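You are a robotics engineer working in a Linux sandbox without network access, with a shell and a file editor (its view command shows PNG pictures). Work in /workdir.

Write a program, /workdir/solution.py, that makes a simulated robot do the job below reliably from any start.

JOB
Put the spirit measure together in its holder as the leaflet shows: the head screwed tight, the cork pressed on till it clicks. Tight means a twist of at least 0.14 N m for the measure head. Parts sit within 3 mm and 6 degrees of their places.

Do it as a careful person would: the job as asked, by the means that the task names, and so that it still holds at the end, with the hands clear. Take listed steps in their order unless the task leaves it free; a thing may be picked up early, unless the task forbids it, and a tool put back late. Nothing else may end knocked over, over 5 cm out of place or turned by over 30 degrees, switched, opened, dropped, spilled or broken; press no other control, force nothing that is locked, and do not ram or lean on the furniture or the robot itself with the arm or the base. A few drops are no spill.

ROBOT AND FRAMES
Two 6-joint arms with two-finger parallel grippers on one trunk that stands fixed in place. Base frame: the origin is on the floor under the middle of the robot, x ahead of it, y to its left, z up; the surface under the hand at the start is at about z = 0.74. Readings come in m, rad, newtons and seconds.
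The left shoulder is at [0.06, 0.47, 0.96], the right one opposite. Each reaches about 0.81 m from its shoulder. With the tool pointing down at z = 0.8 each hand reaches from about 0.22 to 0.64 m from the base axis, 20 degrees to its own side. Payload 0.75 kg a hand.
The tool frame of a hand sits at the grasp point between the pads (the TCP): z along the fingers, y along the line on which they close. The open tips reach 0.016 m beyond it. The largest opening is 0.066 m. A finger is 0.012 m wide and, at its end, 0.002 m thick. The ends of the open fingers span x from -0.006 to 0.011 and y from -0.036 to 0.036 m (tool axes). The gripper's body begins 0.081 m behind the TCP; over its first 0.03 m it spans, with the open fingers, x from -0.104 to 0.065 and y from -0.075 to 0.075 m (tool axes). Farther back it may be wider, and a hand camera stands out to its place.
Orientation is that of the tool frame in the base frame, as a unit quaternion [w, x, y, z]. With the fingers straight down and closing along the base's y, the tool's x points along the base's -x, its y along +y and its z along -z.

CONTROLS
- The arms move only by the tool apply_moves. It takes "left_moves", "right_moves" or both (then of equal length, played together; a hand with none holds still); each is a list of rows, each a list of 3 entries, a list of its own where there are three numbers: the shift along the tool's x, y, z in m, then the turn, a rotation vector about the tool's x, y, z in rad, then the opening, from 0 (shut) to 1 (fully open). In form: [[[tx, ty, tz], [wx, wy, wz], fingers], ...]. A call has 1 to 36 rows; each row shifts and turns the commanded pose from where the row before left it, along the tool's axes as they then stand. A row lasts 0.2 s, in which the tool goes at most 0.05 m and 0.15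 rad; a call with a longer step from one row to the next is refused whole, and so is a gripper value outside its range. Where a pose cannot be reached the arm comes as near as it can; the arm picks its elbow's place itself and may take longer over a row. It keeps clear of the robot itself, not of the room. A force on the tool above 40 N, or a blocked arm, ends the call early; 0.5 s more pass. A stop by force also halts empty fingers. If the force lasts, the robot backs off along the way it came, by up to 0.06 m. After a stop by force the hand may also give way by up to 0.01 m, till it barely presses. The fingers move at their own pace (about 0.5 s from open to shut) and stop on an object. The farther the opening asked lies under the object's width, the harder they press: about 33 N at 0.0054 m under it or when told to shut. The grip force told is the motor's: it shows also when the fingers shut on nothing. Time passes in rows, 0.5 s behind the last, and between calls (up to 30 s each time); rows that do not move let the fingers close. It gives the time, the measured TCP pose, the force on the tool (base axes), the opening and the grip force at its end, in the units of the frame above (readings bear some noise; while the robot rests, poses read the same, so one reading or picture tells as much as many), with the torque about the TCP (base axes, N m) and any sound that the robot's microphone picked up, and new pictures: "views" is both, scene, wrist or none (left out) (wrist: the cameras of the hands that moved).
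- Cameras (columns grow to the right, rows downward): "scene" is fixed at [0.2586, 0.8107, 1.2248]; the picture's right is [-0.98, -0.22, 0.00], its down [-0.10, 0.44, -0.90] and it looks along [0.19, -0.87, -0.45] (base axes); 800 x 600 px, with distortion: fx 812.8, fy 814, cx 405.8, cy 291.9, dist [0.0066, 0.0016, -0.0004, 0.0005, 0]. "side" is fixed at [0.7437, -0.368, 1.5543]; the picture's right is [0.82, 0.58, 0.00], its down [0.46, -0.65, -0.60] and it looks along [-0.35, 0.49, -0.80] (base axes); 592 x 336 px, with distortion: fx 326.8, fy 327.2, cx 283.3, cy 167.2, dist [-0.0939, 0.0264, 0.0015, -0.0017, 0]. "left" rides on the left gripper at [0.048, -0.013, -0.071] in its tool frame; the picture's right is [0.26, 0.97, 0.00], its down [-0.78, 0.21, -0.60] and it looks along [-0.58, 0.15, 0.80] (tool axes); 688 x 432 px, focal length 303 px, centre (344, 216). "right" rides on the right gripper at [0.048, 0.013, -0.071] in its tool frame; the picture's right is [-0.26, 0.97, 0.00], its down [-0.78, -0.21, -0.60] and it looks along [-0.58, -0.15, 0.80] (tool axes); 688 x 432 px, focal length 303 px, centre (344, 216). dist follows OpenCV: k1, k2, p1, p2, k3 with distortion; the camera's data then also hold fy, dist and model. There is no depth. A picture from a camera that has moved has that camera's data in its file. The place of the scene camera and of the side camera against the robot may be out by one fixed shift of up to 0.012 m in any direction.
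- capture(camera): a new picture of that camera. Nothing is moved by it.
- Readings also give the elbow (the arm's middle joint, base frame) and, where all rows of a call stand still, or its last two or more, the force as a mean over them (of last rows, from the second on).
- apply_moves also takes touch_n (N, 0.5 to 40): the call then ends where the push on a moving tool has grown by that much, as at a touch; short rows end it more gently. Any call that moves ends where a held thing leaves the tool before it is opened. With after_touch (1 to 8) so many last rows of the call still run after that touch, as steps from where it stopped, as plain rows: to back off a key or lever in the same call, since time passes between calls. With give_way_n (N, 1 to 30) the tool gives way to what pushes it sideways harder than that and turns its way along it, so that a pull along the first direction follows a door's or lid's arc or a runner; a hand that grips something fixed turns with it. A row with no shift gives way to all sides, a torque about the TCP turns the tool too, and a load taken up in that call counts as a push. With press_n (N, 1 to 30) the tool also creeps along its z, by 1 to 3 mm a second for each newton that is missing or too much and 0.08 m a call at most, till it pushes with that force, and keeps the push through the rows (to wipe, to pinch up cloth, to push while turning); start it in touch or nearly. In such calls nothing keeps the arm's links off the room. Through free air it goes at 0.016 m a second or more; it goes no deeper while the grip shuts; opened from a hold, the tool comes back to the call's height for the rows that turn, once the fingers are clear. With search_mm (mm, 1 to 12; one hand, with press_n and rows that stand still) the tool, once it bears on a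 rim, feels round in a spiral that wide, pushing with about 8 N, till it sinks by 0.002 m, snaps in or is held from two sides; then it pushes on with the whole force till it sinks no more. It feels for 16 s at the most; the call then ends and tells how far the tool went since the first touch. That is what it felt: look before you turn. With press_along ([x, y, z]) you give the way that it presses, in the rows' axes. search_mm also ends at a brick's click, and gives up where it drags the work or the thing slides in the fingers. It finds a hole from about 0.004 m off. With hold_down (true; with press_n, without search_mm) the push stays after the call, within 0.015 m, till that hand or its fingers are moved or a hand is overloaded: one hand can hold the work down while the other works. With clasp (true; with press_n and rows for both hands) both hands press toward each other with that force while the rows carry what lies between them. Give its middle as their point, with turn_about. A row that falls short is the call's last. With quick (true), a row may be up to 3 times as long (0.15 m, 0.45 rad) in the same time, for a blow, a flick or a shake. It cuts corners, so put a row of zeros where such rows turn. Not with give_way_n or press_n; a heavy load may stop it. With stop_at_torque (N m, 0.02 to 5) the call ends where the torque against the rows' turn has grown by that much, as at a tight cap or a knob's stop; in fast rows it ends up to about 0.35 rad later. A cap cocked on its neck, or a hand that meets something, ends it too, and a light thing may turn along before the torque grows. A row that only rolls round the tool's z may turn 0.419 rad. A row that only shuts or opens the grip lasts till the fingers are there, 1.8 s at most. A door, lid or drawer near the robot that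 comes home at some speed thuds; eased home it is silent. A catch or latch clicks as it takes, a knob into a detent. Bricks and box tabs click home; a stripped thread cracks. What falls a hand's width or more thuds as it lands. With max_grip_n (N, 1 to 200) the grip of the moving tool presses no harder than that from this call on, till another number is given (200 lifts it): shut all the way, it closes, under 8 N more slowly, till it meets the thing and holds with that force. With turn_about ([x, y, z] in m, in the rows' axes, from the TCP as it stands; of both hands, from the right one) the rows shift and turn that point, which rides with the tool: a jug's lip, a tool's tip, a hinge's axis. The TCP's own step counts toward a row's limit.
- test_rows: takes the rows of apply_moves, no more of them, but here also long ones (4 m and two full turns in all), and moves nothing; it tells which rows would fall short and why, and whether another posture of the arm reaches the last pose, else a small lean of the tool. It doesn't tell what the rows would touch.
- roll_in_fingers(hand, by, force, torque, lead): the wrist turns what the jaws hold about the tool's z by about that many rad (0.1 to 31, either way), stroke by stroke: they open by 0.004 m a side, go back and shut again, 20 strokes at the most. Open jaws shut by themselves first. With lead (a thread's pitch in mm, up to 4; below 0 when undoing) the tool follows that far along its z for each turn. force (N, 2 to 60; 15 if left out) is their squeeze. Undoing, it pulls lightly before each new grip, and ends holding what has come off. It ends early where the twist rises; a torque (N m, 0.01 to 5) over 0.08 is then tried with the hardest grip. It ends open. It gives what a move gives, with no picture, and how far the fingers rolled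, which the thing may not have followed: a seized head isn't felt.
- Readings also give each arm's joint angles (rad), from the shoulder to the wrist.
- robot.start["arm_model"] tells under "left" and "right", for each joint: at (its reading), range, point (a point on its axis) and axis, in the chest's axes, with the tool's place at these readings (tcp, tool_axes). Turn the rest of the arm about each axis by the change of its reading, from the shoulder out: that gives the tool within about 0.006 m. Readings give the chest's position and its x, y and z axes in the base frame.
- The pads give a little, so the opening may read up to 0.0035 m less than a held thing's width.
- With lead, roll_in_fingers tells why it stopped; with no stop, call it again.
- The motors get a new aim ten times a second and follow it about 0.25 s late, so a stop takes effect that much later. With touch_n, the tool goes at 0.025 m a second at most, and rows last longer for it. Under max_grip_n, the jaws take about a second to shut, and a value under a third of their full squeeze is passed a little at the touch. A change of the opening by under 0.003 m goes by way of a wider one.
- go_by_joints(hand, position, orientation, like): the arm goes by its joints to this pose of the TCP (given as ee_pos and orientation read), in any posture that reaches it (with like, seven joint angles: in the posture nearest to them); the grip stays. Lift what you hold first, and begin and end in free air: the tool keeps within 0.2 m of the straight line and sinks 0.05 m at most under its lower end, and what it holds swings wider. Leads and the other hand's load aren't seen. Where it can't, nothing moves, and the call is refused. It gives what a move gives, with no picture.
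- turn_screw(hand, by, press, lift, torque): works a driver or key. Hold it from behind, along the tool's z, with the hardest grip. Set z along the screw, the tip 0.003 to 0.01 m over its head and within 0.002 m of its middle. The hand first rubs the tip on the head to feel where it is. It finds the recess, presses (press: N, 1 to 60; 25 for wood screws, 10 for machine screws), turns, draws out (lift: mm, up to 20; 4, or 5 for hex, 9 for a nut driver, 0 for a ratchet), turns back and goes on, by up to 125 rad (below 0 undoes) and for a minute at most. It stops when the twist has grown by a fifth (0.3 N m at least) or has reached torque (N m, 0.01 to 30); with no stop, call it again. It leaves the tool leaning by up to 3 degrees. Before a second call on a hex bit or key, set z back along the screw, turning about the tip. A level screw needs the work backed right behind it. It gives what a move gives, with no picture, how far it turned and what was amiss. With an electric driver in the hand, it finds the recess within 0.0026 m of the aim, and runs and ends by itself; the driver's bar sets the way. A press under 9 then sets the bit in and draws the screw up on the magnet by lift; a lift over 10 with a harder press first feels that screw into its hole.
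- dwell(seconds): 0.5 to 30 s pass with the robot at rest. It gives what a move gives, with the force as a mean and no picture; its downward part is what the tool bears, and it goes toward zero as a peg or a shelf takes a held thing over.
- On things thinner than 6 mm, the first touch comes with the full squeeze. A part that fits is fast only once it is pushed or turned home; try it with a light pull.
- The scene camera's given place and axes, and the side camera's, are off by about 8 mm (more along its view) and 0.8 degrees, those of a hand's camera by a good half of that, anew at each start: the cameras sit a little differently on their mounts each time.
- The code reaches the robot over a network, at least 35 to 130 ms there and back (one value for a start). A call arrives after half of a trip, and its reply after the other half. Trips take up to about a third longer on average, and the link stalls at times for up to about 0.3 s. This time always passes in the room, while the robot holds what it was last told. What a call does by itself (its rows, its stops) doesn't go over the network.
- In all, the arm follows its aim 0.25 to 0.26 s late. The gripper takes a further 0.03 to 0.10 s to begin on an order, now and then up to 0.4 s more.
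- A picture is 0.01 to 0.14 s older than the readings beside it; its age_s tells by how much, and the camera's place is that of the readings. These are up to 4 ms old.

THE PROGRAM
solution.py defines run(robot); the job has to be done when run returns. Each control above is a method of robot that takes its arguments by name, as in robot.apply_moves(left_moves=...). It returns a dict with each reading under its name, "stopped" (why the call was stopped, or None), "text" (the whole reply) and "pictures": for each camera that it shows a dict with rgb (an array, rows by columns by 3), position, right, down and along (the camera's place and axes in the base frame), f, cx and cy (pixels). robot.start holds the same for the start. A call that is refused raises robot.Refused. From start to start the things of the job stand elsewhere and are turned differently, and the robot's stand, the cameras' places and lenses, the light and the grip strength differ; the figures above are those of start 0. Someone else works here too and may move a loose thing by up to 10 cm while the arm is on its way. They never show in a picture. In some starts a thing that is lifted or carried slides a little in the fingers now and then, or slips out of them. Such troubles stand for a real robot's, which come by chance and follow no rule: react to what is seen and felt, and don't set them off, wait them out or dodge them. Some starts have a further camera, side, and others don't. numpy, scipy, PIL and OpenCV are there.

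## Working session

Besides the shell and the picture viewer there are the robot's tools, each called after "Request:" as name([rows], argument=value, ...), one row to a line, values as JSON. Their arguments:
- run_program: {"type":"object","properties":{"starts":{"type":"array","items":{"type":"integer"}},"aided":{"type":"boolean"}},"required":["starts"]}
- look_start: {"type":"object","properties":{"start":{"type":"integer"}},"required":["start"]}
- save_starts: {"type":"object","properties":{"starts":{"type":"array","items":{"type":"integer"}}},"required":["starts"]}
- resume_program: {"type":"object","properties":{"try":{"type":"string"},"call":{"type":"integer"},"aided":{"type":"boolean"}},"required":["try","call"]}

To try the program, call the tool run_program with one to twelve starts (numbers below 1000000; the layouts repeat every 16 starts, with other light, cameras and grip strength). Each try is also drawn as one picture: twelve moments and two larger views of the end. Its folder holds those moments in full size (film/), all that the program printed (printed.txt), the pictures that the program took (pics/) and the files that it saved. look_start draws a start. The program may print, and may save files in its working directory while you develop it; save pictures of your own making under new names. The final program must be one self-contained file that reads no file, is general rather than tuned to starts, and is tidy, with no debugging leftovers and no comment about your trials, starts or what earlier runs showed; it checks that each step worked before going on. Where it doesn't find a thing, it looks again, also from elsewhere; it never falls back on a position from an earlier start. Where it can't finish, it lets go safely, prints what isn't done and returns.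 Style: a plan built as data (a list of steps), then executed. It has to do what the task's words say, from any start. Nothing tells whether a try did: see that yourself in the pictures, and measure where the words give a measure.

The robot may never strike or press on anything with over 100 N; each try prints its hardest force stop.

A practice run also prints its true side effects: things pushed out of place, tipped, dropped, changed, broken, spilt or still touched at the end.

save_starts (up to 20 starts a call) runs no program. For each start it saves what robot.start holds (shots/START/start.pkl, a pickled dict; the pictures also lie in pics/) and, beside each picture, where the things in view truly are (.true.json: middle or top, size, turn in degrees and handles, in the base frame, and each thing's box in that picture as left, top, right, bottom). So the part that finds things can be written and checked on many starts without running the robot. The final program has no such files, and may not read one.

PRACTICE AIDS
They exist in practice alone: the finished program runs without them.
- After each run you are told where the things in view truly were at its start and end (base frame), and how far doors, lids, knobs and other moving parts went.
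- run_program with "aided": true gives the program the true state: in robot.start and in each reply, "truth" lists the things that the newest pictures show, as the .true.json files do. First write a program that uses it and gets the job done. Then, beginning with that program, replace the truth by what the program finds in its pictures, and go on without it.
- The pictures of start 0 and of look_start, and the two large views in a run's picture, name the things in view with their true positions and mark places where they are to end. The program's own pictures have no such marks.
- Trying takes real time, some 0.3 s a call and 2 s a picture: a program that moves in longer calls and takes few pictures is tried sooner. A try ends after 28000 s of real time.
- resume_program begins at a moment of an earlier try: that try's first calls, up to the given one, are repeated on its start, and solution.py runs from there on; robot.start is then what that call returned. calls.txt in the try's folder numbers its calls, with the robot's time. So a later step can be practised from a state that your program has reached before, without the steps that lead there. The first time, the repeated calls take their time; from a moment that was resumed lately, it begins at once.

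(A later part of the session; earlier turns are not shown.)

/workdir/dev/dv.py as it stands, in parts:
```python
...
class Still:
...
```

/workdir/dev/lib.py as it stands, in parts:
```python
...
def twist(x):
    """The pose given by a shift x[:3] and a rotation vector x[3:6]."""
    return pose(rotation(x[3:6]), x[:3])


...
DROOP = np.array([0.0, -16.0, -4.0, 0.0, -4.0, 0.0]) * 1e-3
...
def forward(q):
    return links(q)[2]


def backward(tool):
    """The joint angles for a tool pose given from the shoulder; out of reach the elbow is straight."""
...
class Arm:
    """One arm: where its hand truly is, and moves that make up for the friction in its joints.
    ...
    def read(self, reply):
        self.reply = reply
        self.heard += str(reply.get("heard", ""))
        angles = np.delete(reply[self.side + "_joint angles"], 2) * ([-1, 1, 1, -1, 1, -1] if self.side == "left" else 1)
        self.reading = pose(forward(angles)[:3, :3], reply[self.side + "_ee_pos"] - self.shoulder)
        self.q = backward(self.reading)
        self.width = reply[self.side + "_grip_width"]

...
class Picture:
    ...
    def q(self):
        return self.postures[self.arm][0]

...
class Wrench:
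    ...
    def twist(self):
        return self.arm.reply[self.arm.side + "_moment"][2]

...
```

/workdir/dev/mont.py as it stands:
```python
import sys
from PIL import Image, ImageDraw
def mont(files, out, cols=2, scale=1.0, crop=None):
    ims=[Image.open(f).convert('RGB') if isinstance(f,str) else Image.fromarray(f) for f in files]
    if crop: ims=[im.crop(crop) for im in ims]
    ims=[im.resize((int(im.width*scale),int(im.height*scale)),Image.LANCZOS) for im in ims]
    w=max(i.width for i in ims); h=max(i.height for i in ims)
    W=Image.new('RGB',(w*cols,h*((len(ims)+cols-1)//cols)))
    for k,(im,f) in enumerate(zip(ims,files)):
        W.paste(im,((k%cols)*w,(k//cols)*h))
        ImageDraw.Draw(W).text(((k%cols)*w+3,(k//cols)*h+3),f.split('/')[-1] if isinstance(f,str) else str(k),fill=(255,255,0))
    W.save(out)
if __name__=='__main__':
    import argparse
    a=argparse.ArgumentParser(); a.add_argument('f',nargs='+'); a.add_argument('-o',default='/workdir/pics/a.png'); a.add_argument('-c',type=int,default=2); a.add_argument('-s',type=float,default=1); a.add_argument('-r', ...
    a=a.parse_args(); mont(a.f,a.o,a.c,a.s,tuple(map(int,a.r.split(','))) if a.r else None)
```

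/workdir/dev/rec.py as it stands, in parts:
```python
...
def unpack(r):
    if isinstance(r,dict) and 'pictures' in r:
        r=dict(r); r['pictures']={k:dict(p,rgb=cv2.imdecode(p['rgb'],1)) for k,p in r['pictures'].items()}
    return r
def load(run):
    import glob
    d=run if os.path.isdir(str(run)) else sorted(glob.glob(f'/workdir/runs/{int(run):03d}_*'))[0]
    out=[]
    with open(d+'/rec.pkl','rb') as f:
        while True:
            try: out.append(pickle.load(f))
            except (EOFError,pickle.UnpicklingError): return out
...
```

```bash
cd /workdir/dev; cat fr2.py | head -40; cat > fr3.py <<'E'
"""joint commands and readings through a stretch of calls: fr3.py run side t0 t1"""
from dv import *
import rec,sys
np.set_printoptions(precision=1,suppress=True,linewidth=220,formatter={'float':lambda v:'%5.1f'%v})
from scipy.spatial.transform import Rotation as Ro
def series(d,side):
    L=rec.load('../runs/'+d); a=Arm(Still(rec.unpack(L[0][2])),side); aim=a.aim; out=[]
    for n,kw,r in L[1:]:
        if not isinstance(r,dict) or side+'_ee_pos' not in r or n=='capture': continue
        rows=kw.get(side+'_moves',[]); a.read(r); C=[]
        for t,w,g in rows: aim=aim@twist(np.r_[t,w]); C.append(backward(aim))
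        if r['stopped']: aim=forward(a.q+DROOP)
        out.append((r['time'],C,backward(aim),a.q.copy(),a.reading[:3,3].copy(),aim[:3,3].copy()))
    return out
if __name__=='__main__':
  d,side=sys.argv[1:3]; t0,t1=map(float,sys.argv[3:5]); S=[s for s in series(d,side) if t0<=s[0]<=t1 and s[1]]
  print(S[0][3])
  for p,s in zip(S,S[1:]): print('%.1f %d'%(s[0],len(s[1])),'dq',(s[3]-p[3])*1e3,'lead',(s[2]-s[3]-DROOP)*1e3,'dx',(s[4]-p[4])*1e3,'cmd',(s[5]-p[5])*1e3)
E
python fr3.py 024_start29 right 348 384
```

```text
"""identify the play of each joint per try, from runs of small steps"""
from dv import *
import rec,sys,glob
from scipy.optimize import least_squares
np.set_printoptions(precision=1,suppress=True,linewidth=200)
class R: pass
def seqs(d,side):
    L=rec.load(d); r=R(); r.start=rec.unpack(L[0][2]); a=Arm(r,side); out=[]; aim=None; cur=[]
    for n,kw,rep in L[1:]:
        if not isinstance(rep,dict) or side+'_ee_pos' not in rep: continue
        rows=kw.get(side+'_moves')
        if n=='note' or not rows: continue
        q0=a.q.copy(); a.read(rep)
        if aim is None: aim=forward(q0+DROOP); cur=[]
        cmds=[]
        for t,w,_ in rows: aim=aim@twist(np.r_[t,w]); cmds.append(backward(aim))
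        if rep['stopped'] or 'out of reach' in rep['text']:
            out.append(cur); aim=None; continue
        cur.append((np.array(cmds),q0,a.q.copy(),rep['time'],a.reading[:3,3]+a.shoulder,rep[side+'_grip_width']))
    out.append(cur); return out
if __name__=='__main__':
  for d in sorted(glob.glob('../runs/022_*')):
    for side in SIDES:
        S=seqs(d,side)[0]
        C=np.array([s[0][-1] for s in S]); Q0=np.array([s[1] for s in S]); Q=np.array([s[2] for s in S]); T=np.array([s[3] for s in S]); n=np.array([len(s[0]) for s in S])
        lead=(C-Q)*1e3; dq=(Q-Q0)*1e3; res=[]
        for j in range(6):
            # pairs of a small move up and a small move down close in time
            v=[]
            for k in range(len(S)):
                if n[k]<=3 and dq[k,j]>1.5:
                    m=[i for i in range(max(0,k-8),min(len(S),k+8)) if n[i]<=3 and dq[i,j]<-1.5 and np.abs(Q[i]-Q[k]).max()<.1]
                    if m: v.append((lead[k,j]-np.median(lead[m,j]))/2)
            res.append('%4.1f±%3.1f(%d)'%(np.median(v),1.5*np.median(np.abs(v-np.median(v))),len(v)) if v else '   -   ')
        print(d[-2:],side[0],' '.join(res))
[  0.9   0.9   1.0   0.4   0.6  -0.7]
351.5 3 dq [  1.5   0.7 -22.5   4.1   1.5   2.3] lead [  3.6 -18.4  -6.6   6.0  -3.2  -3.3] dx [  2.0   4.8   8.8] cmd [  2.2   4.6  28.8]
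352.8 3 dq [  2.1  -0.7  14.5  -1.5  -9.0  -7.9] lead [  2.5 -23.2  -1.6   1.5   0.5   3.7] dx [ -1.9  -1.1  -4.6] cmd [ -1.8  -2.6  -4.2]
353.7 1 dq [  0.5   0.1   6.8   9.3  -8.2  -9.8] lead [  3.5 -18.2   8.0   2.7 -11.8   1.5] dx [ -0.8   0.3  -1.6] cmd [ -1.2  -0.2  -7.6]
354.6 1 dq [ -1.5   1.5  10.9  11.5  -7.6 -18.1] lead [ -2.0 -18.6   4.6   4.4  -9.6   1.6] dx [ -0.6  -1.3  -4.2] cmd [  2.7  -2.9  -2.8]
355.4 1 dq [ -0.2  -1.2   7.0   6.6 -10.7  -5.8] lead [ -3.0 -13.8   3.6   5.2  -7.3  -1.6] dx [  0.2   0.0  -0.6] cmd [  0.3  -0.6  -3.7]
356.8 1 dq [ -2.4   1.1   5.0  11.2  -9.3 -13.9] lead [ -1.2  -7.6  10.1   7.0 -15.0  -3.1] dx [  1.1  -0.5  -1.3] cmd [ -0.1  -0.6  -7.3]
357.7 1 dq [  0.4  -1.7   8.8   3.2 -13.0  -4.4] lead [  3.6  -4.0   7.1   2.9 -11.1   4.2] dx [  0.2  -0.2  -0.9] cmd [ -2.5   1.5  -2.7]
358.6 1 dq [  1.2   0.5  -0.6   0.8  -6.6  -1.2] lead [  4.3  -3.2  13.1   4.5 -11.4   3.4] dx [  0.3   1.1   0.7] cmd [ -1.1   0.3  -2.3]
359.4 1 dq [  0.9   0.3   5.7  -5.4  -1.2   5.8] lead [  4.7 -16.4  10.2   1.1  -1.3   8.2] dx [ -0.9  -1.0  -2.6] cmd [ -1.2  -0.3   6.4]
360.3 1 dq [ -0.0  -0.3  18.4  21.0 -12.1 -21.0] lead [ -1.6  -4.9   0.3   1.7  -4.8   2.1] dx [ -2.4  -1.2  -5.2] cmd [  2.5  -2.4  -8.6]
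361.6 1 dq [ -0.3  -1.4   1.9 -11.2  -2.4   9.9] lead [ -1.8   4.5 -15.3   9.5   2.9  -4.1] dx [  1.0  -1.0   0.0] cmd [  1.4   1.1  -0.5]
362.5 1 dq [  0.6   1.2  -6.7  -5.3  -0.7   5.5] lead [ -1.0  12.0 -24.1   8.4   9.1  -1.9] dx [  1.1   1.1   1.8] cmd [  0.7   1.9  -0.5]
363.4 1 dq [  0.1   0.4 -11.5  -7.8   4.9  10.0] lead [  0.5  15.3 -18.1  13.0   5.2  -7.6] dx [  1.5   1.3   3.6] cmd [ -0.2   1.1  -0.5]
364.2 1 dq [  0.9   0.3  -1.0  -1.5   0.3   2.1] lead [  1.7  12.6 -10.8  14.8   0.5  -9.2] dx [ -0.3   0.4   0.1] cmd [ -1.4   0.2  -0.5]
365.1 1 dq [  2.2   0.2   2.3   3.1  -4.7  -4.3] lead [  1.0  10.0  -6.7  12.6   1.0  -5.4] dx [ -1.1   1.0  -0.4] cmd [ -1.1  -0.0  -0.5]
365.9 1 dq [  0.6   0.8   3.9  -1.1  -0.7   1.1] lead [  0.2   6.7  -3.9  17.1  -2.1 -10.5] dx [ -0.8  -0.6  -2.1] cmd [ -0.4  -0.7  -0.5]
366.8 1 dq [  0.8   0.4   2.8   2.8  -3.3   0.6] lead [ -1.2   7.6  -4.9  17.1  -1.3 -14.5] dx [ -0.6   0.2  -0.9] cmd [  0.2  -0.3  -1.2]
367.7 1 dq [ -0.6  -0.9   7.4   6.8  -6.2  -8.3] lead [ -2.1   9.3 -12.2  12.9   4.6  -9.7] dx [ -0.3  -0.7  -1.5] cmd [  0.6  -0.5  -0.5]
368.5 1 dq [ -0.3   0.6  -1.4   4.3   2.7  -3.2] lead [ -2.8  11.7 -14.9   9.0   3.4  -7.4] dx [ -0.3   0.2   0.0] cmd [  0.8   0.0  -0.5]
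369.4 1 dq [ -0.1  -0.4  -0.4  -0.3  -0.4  -1.3] lead [ -4.4  15.5 -19.1  10.3   5.7  -7.9] dx [  0.2   0.1   0.5] cmd [  1.1  -0.1  -0.5]
370.2 1 dq [ -1.5  -0.7   1.5   8.8  -2.0 -10.0] lead [ -4.5  18.7 -23.8   3.0   8.8  -0.2] dx [  0.4  -0.1   0.4] cmd [  0.9  -0.2  -0.5]
371.1 1 dq [ -0.2   0.6   0.6  -1.3  -1.8   2.2] lead [ -5.4  19.9 -26.1   5.6  11.0  -4.4] dx [  0.3  -0.2  -0.5] cmd [  0.6  -0.2  -0.5]
371.9 1 dq [ -0.0   1.5  -3.5  -3.0   3.7   1.4] lead [ -5.9  20.9 -23.4  10.5   5.9  -8.1] dx [  0.1   0.1  -0.1] cmd [  0.3  -0.0  -1.2]
372.8 1 dq [ -3.8   4.6   1.6   9.9  -4.0 -11.2] lead [ -2.7  18.7 -25.3   2.9   8.2   0.3] dx [  1.5  -1.3  -3.0] cmd [  0.3  -0.1  -1.2]
373.6 1 dq [ -0.1   1.1  -1.6  -0.9   1.4   1.0] lead [ -0.7  19.2 -25.0   1.9   5.8   2.2] dx [  0.1   0.0  -0.3] cmd [ -0.6   0.8  -0.5]
374.5 1 dq [  0.5   3.1  -2.8  -5.1   0.5   4.5] lead [  0.8  17.6 -23.2   4.9   4.1   0.8] dx [  0.2   0.1  -1.2] cmd [ -0.7   0.8  -0.5]
375.3 1 dq [  0.4   1.8  -0.9  -1.3  -0.2   3.6] lead [  2.5  16.7 -22.5   4.2   2.8   0.3] dx [ -0.1   0.1  -0.9] cmd [ -0.9   0.8  -0.5]
376.2 1 dq [  0.3   0.4   0.9   1.3  -4.2  -1.3] lead [  3.1  19.9 -22.7   4.9   2.7  -0.3] dx [  0.2   0.3  -0.1] cmd [ -0.4   0.4  -2.2]
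377.0 1 dq [  0.5   3.8  -3.6   0.4  -2.8  -1.1] lead [  3.6  19.1 -17.2   6.9   0.7  -1.6] dx [  0.4   0.8  -0.8] cmd [ -0.5   0.3  -2.2]
377.9 1 dq [  1.1  -1.5   5.5   1.7 -10.1  -1.4] lead [  3.4  21.8 -17.3   9.3   4.4  -4.4] dx [  0.0   0.3   0.0] cmd [ -0.7  -0.1  -2.2]
378.7 1 dq [  1.3   4.5  -7.8   1.2  -1.1   3.2] lead [  3.1  17.9  -2.8  12.8  -1.6 -12.4] dx [  0.3   1.8   0.3] cmd [ -0.9  -0.2  -2.2]
379.6 1 dq [  0.0   1.3   6.5   9.4  -7.1 -14.4] lead [  3.5  10.3   4.8   9.2  -1.6  -4.4] dx [ -0.6  -0.3  -2.4] cmd [ -1.3  -1.2  -0.4]
380.4 1 dq [  0.8  -1.0  14.8   9.3 -14.0  -7.1] lead [  2.8   9.6   1.1   7.7   3.8  -6.0] dx [ -1.2  -1.0  -3.5] cmd [ -0.9  -0.9  -2.2]
381.3 1 dq [  0.4  -0.5   2.8   1.4  -2.3  -1.4] lead [  2.4  12.8   0.9  11.0   1.3 -10.0] dx [ -0.4  -0.1  -0.5] cmd [ -0.1  -0.2  -2.2]
382.2 1 dq [  0.2   0.3   1.9   3.1  -3.5  -4.8] lead [  2.1  15.7  -0.2  11.5   1.2  -9.2] dx [ -0.1   0.1  -0.5] cmd [  0.0  -0.0  -2.0]
383.0 1 dq [ -0.0  -0.3   2.7   4.1  -4.2  -4.4] lead [  2.0  16.6  -2.4   8.6   4.5  -6.2] dx [  0.0   0.0  -0.3] cmd [  0.0  -0.1  -0.5]
383.8 1 dq [ -0.1   0.4  -0.3   1.4   0.9  -0.4] lead [  2.0  16.1  -1.0   8.4   2.7  -7.2] dx [ -0.1   0.0  -0.2] cmd [ -0.0  -0.1  -0.3]
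```

```bash
cd /workdir; ls; ls src dev runs | head -150; wc -l src/*
```

```text
build.py
dev
pics
runs
shots
solution.py
src
start0
dev:
PROBE
__pycache__
arm0.py
ba.py
ba1.pkl
ba2.py
base.py
cal.py
cal0.pkl
dv.py
exp1.py
fing1.py
fing2.py
fr2.py
fr3.py
fric.py
grip1.py
h1.py
h2.py
h3.py
hold1.pkl
hold1.py
hold2.pkl
hold2.py
hooks.py
ident.py
j1.py
j2.py
j3.py
j4.py
j5.py
j6.py
j7.py
k1.py
k2.py
k3.py
k4.py
k5.py
k6.py
kf.py
kin.py
kinfit.pkl
kinfit.py
kinfit2.py
kk.py
lg.sh
lib.py
mock.py
mont.py
mount0.pkl
obs1.pkl
p1.py
parts1.py
parts2.py
plat.py
plot.py
pos0.pkl
r1.py
r2.py
r3.py
r4.py
r5.py
rec.py
rect.py
regauge.py
s1.py
s2.py
snap.py
snaps.py
t1.py
t10.py
t2.py
t3.py
t4.py
t5.py
t6.py
t7.py
t8.py
t9.py
tail1.py
tail2.py
tail3.py
tail4.py
tail5.py
v1.py
v2.py
v3.py
v4.py
v5.py
v6.py
vis0.py
vote.py

runs:
002_start14
003_start0
004_start0
005_start0
006_start0
007_start0
008_start0
009_start0
010_start0
011_start1
011_start14
011_start3
011_start9
012_start0
012_start10
012_start11
012_start12
012_start13
012_start15
012_start2
012_start4
012_start5
012_start6
012_start7
012_start8
013_start0
013_start10
013_start2
013_start3
013_start6
013_start7
014_start0
014_start7
015_start7
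016_start2
016_start7
017_start7
018_start1
018_start4
019_start0
019_start10
019_start2
020_start0
020_start10
020_start2
020_start5
021_start16
021_start18
021_start19
021_start21
021_start23
021_start26
022_start32
022_start34
022_start35
   37 src/00_head.py
   83 src/10_geometry.py
  190 src/20_arm.py
  255 src/30_vision.py
  122 src/40_shapes.py
  137 src/50_cell.py
  144 src/60_find.py
  152 src/70_calibrate.py
   95 src/75_survey.py
  116 src/80_plan.py
  178 src/82_watch.py
  265 src/85_actions.py
  149 src/87_fasten.py
   57 src/95_job.py
 1980 total
```

```bash
cd /workdir; cat src/00_head.py src/10_geometry.py src/20_arm.py
```

```text
"""Assemble the spirit measure in its holder.

The arms first calibrate themselves on the holder, which is screwed to the table.
Every part is found, gripped, lined up and checked by fitting its outline to pictures.
Lengths are in metres, except in the tables of shapes, which are in millimetres.
"""
import copy
import functools
import itertools
from dataclasses import dataclass

import cv2
import numpy as np
from scipy.optimize import least_squares
from scipy.spatial import cKDTree

MM = 1e-3
TABLE = 0.74
SIDES = ("left", "right")
UP = np.array([0.0, 0.0, 1.0])
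TCP = np.zeros(3)


class Trouble(Exception):
    """A step did not work out."""


class BadGrip(Trouble):
    """A part cannot be put in as the hand holds it."""


class Lost(Trouble):
    """A part is not where it should be; `near` is where it was last."""

    def __init__(self, name, near):
        super().__init__(f"the {name} is not where it should be")
        self.name, self.near = name, near
# ---------------------------------------------------------------- geometry

def pose(rotation=None, position=(0, 0, 0)):
    out = np.eye(4)
    out[:3, 3] = position
    if rotation is not None:
        out[:3, :3] = rotation
    return out


def shifted(frame, by):
    return pose(frame[:3, :3], frame[:3, 3] + by)


def inverse(frame):
    return pose(frame[:3, :3].T, -frame[:3, :3].T @ frame[:3, 3])


def apply(frame, points):
    return points @ frame[:3, :3].T + frame[:3, 3]


def rotation(vector):
    return cv2.Rodrigues(np.array(vector, float))[0]


def rotation_vector(matrix):
    axis = np.array([matrix[2, 1] - matrix[1, 2], matrix[0, 2] - matrix[2, 0], matrix[1, 0] - matrix[0, 1]]) / 2
    sine, cosine = norm(axis), (np.trace(matrix) - 1) / 2
    if sine < 1e-6:
        return axis if cosine > 0 else cv2.Rodrigues(matrix)[0].ravel()
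    return axis * np.arctan2(sine, cosine) / sine


def twist(x):
    """The pose given by a shift x[:3] and a rotation vector x[3:6]."""
    return pose(rotation(x[3:6]), x[:3])


def between(a, b, share):
    turn = rotation(share * rotation_vector(a[:3, :3].T @ b[:3, :3]))
    return pose(a[:3, :3] @ turn, a[:3, 3] + share * (b[:3, 3] - a[:3, 3]))


def apart(a, b):
    """The distance and the angle between two poses."""
    return norm(a[:3, 3] - b[:3, 3]), norm(rotation_vector(a[:3, :3].T @ b[:3, :3]))


def about_y(angle):
    c, s = np.cos(angle), np.sin(angle)
    return np.array([[c, 0, s], [0, 1, 0], [-s, 0, c]])


def about_z(angle):
    c, s = np.cos(angle), np.sin(angle)
    return np.array([[c, -s, 0], [s, c, 0], [0, 0, 1]])


def pointing(heading, tilt):
    """The tool's orientation with level jaws, tilted from straight down toward a heading."""
    return about_z(heading) @ about_y(np.pi - tilt)


def norm(vector):
    return float(np.linalg.norm(vector))


def unit(vectors):
    return vectors / (np.linalg.norm(vectors, axis=-1, keepdims=True) + 1e-12)


def wrap(angle, period=2 * np.pi):
    return (angle + period / 2) % period - period / 2


def bearing(vector):
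    return float(np.arctan2(vector[1], vector[0]))


def slopes_of(function, x):
    value = function(x)
    return np.array([function(x + 1e-6 * axis) - value for axis in np.eye(len(x))]).T / 1e-6
# ---------------------------------------------------------------- the arms

UPPER_ARM = np.array([0.05955, 0.0, 0.3])
FOREARM = 0.3
HAND = 0.1997
OPENING = 0.066
LOWEST = np.array([-2.0, -1.2, 0.62, -2.3, 0.3, -2.8])
HIGHEST = np.array([2.0, 1.14, 2.7, 2.3, 2.05, 2.8])
BACKLASH = np.array([2.5, 17.0, 6.5, 2.5, 4.0, 2.5]) * 1e-3
DROOP = np.array([0.0, -16.0, -4.0, 0.0, -4.0, 0.0]) * 1e-3
STIFFNESS = np.array([43.0, 265.0, 227.0, 10.4, 37.0, 10.4])


def links(q):
    """The elbow, the wrist and the tool's pose, from the shoulder, at the joint angles q."""
    upper = about_z(q[0]) @ about_y(q[1])
    fore = upper @ about_y(q[2])
    hand = fore @ about_z(q[3]) @ about_y(q[4]) @ about_z(q[5])
    elbow = upper @ UPPER_ARM
    wrist = elbow + fore[:, 2] * FOREARM
    return elbow, wrist, pose(hand, wrist + hand[:, 2] * HAND)


def forward(q):
    return links(q)[2]


def backward(tool):
    """The joint angles for a tool pose given from the shoulder; out of reach the elbow is straight."""
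    wrist = tool[:3, 3] - tool[:3, 2] * HAND
    upper, crook = norm(UPPER_ARM), np.arctan2(UPPER_ARM[0], UPPER_ARM[2])
    bend = np.arccos(np.clip((wrist @ wrist - upper ** 2 - FOREARM ** 2) / (2 * upper * FOREARM), -1, 1))
    lean = np.arctan2(norm(wrist[:2]), wrist[2]) - np.arctan2(FOREARM * np.sin(bend), upper + FOREARM * np.cos(bend))
    hand = (about_z(bearing(wrist)) @ about_y(lean + bend)).T @ tool[:3, :3]
    return np.array([bearing(wrist), lean - crook, bend + crook, bearing(hand[:, 2]),
                     np.arccos(np.clip(hand[2, 2], -1, 1)), np.arctan2(hand[2, 1], -hand[2, 0])])


def leeway(q):
    """How far, in radians, the joints are inside their comfortable range."""
    return float(min((q - LOWEST).min(), (HIGHEST - q).min()))


class Arm:
    """One arm: where its hand truly is, and moves that make up for the friction in its joints.

    `errors` holds the joints' offsets, the misplacement of the arm's foot and that of its camera.
    `load` names the part in the hand, and `held` is its pose in the tool's frame.
    """

    def __init__(self, robot, side):
        self.robot, self.side = robot, side
        self.shoulder = np.add(robot.start["chest position"], robot.start["arm_model"][side]["point"][1])
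        self.errors = np.zeros(18)
        self.partner = self.view = self.load = self.load_width = self.held = None
        self.heard = ""
        self.read(robot.start)
        self.aim = forward(self.q + DROOP)
        self.jaws = min(self.width, OPENING)
        self.mount = inverse(shifted(self.reading, self.shoulder)) @ camera_pose(robot.start["pictures"][side])

    def read(self, reply):
        self.reply = reply
        self.heard += str(reply.get("heard", ""))
        angles = np.delete(reply[self.side + "_joint angles"], 2) * ([-1, 1, 1, -1, 1, -1] if self.side == "left" else 1)
        self.reading = pose(forward(angles)[:3, :3], reply[self.side + "_ee_pos"] - self.shoulder)
        self.q = backward(self.reading)
        self.width = reply[self.side + "_grip_width"]

    def tool_at(self, q, errors=None):
        errors = self.errors if errors is None else errors
        return shifted(twist(errors[6:12]) @ forward(q + errors[:6]), self.shoulder)

    def camera_in_tool(self, errors=None):
        return self.mount @ twist((self.errors if errors is None else errors)[12:])

    def camera_at(self, q, errors=None):
        return self.tool_at(q, errors) @ self.camera_in_tool(errors)

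    def joints_for(self, tool):
        return backward(inverse(twist(self.errors[6:12])) @ shifted(tool, -self.shoulder)) - self.errors[:6]

    @property
    def tool(self):
        return self.tool_at(self.q)

    @property
    def force(self):
        return np.array(self.reply[self.side + "_contact_force"])

    @property
    def lead(self):
        """How far each joint's command is ahead of it; the joint sticks until that exceeds its backlash."""
        return backward(self.aim) - DROOP - self.q

    def send(self, aims, jaws=None, free=True, **options):
        """Play commanded poses. In free air, what the joints then did tells where the command truly is."""
        self.jaws = self.jaws if jaws is None else float(np.clip(jaws, 0, OPENING))
        rows, before = [], self.q
        for aim in aims:
            start = self.aim
            distance, angle = apart(start, aim)
            count = int(max(distance / 0.045, angle / 0.14)) + 1
            for k in range(1, count + 1):
                goal = aim if k == count else between(start, aim, k / count)
                step = inverse(self.aim) @ goal
                step = np.round(np.r_[step[:3, 3], rotation_vector(step[:3, :3])], 4)
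                rows.append([step[:3].tolist(), step[3:].tolist(), self.jaws / OPENING])
                self.aim = self.aim @ twist(step)
        for k in range(0, len(rows), 36):
            self.read(self.robot.apply_moves(**{self.side + "_moves": rows[k:k + 36]}, **options))
            self.partner.read(self.reply)
            stopped = self.reply["stopped"] or "out of reach" in self.reply["text"]
            if stopped:
                log("STOP", self.side, self.reply["stopped"], [l for l in self.reply["text"].split("\n") if "reach" in l])  #D
                self.aim = forward(self.q + DROOP)
            if self.load:
                self.check_load(stopped)
            if stopped:
                return False
        if free:
            lead, moved = self.lead, self.q - before
            trust = np.clip(moved * np.sign(lead) / 0.02, 0, 1)
            lead = np.clip(lead + trust * (np.sign(lead) * BACKLASH - lead), -BACKLASH, BACKLASH)
            self.aim = forward(self.q + DROOP + lead)
        return True

    def check_load(self, wait):
        if wait:
            self.read(self.robot.dwell(seconds=1.0))
        if self.width < self.load_width - 0.004:
            name, self.load = self.load, None
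            raise Lost(name, self.tool[:3, 3])

    def follow(self, path, **options):
        """Go through joint angles, leading each joint by its friction."""
        aims, q, lead = [], self.q, self.lead
        for goal in path:
            lead = np.where(np.abs(goal - q) > 5e-4, np.sign(goal - q) * BACKLASH, lead)
            aims.append(forward(goal + DROOP + lead))
            q = goal
        return self.send(aims + aims[-1:], **options)

    def slide(self, goal, point, step=0.006, **options):
        """Take a point of the tool straight to a goal. The command only shifts, as that moves the hand most evenly."""
        start, aim, q, aims = apply(self.tool, point), self.aim, self.q, []
        offset = q + np.clip(self.lead, -BACKLASH, BACKLASH) - backward(aim)
        count = int(norm(goal - start) / step) + 1
        for k in range(count):
            for _ in range(40):
                command = backward(aim) + offset
                rest = np.clip(q, command - BACKLASH, command + BACKLASH)
                miss = start + (goal - start) * (k + 1) / count - apply(self.tool_at(rest), point)
                if norm(miss) < 0.1 * MM:
                    break
                aim = shifted(aim, 0.8 * miss)
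            if norm(miss) > 0.003:
                raise Trouble(f"the {self.side} arm does not reach that far")
            aims.append(aim)
            q = rest
        return self.send(aims, **options)

    def creep(self, goal, point, way, within):
        """Bring a point of the tool to a goal in free air, along a way in ever shorter steps, correcting across it."""
        owed = 0.0
        for attempt in range(14):
            here = apply(self.tool, point)
            gap = (goal - here) @ way
            across = goal - here - way * gap
            if abs(gap) < 1.5 * MM and norm(across) < within * (1 + attempt / 14):
                return True
            ahead = min(gap * (0.6 if gap > 0.006 else 0.4), 0.025)
            if owed > 0.014 or not self.slide(here + 0.75 * across + way * ahead, point):
                log("  creep blocked", round(gap * 1e3, 1))  #D
                break
            gone = (apply(self.tool, point) - here) @ way
            owed = 0.0 if gone > 0.4 * ahead else owed + ahead - gone
        return False

    def pushing(self, aim, point, force):
        """A commanded pose, changed so that a point of the tool pushes with some more force."""
        return forward(backward(aim) + force @ slopes_of(lambda q: apply(forward(q), point), self.q) / STIFFNESS)

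    def grip(self, jaws, force=200):
        self.send([self.aim] * 3, jaws=jaws, free=False, max_grip_n=force)

    def release(self, jaws):
        """Open the hand, and stop pushing."""
        self.load, slack = None, forward(self.q + DROOP + np.clip(self.lead, -BACKLASH, BACKLASH))
        self.send([between(self.aim, slack, 0.5), slack, slack], jaws=jaws, free=False, max_grip_n=200)
```

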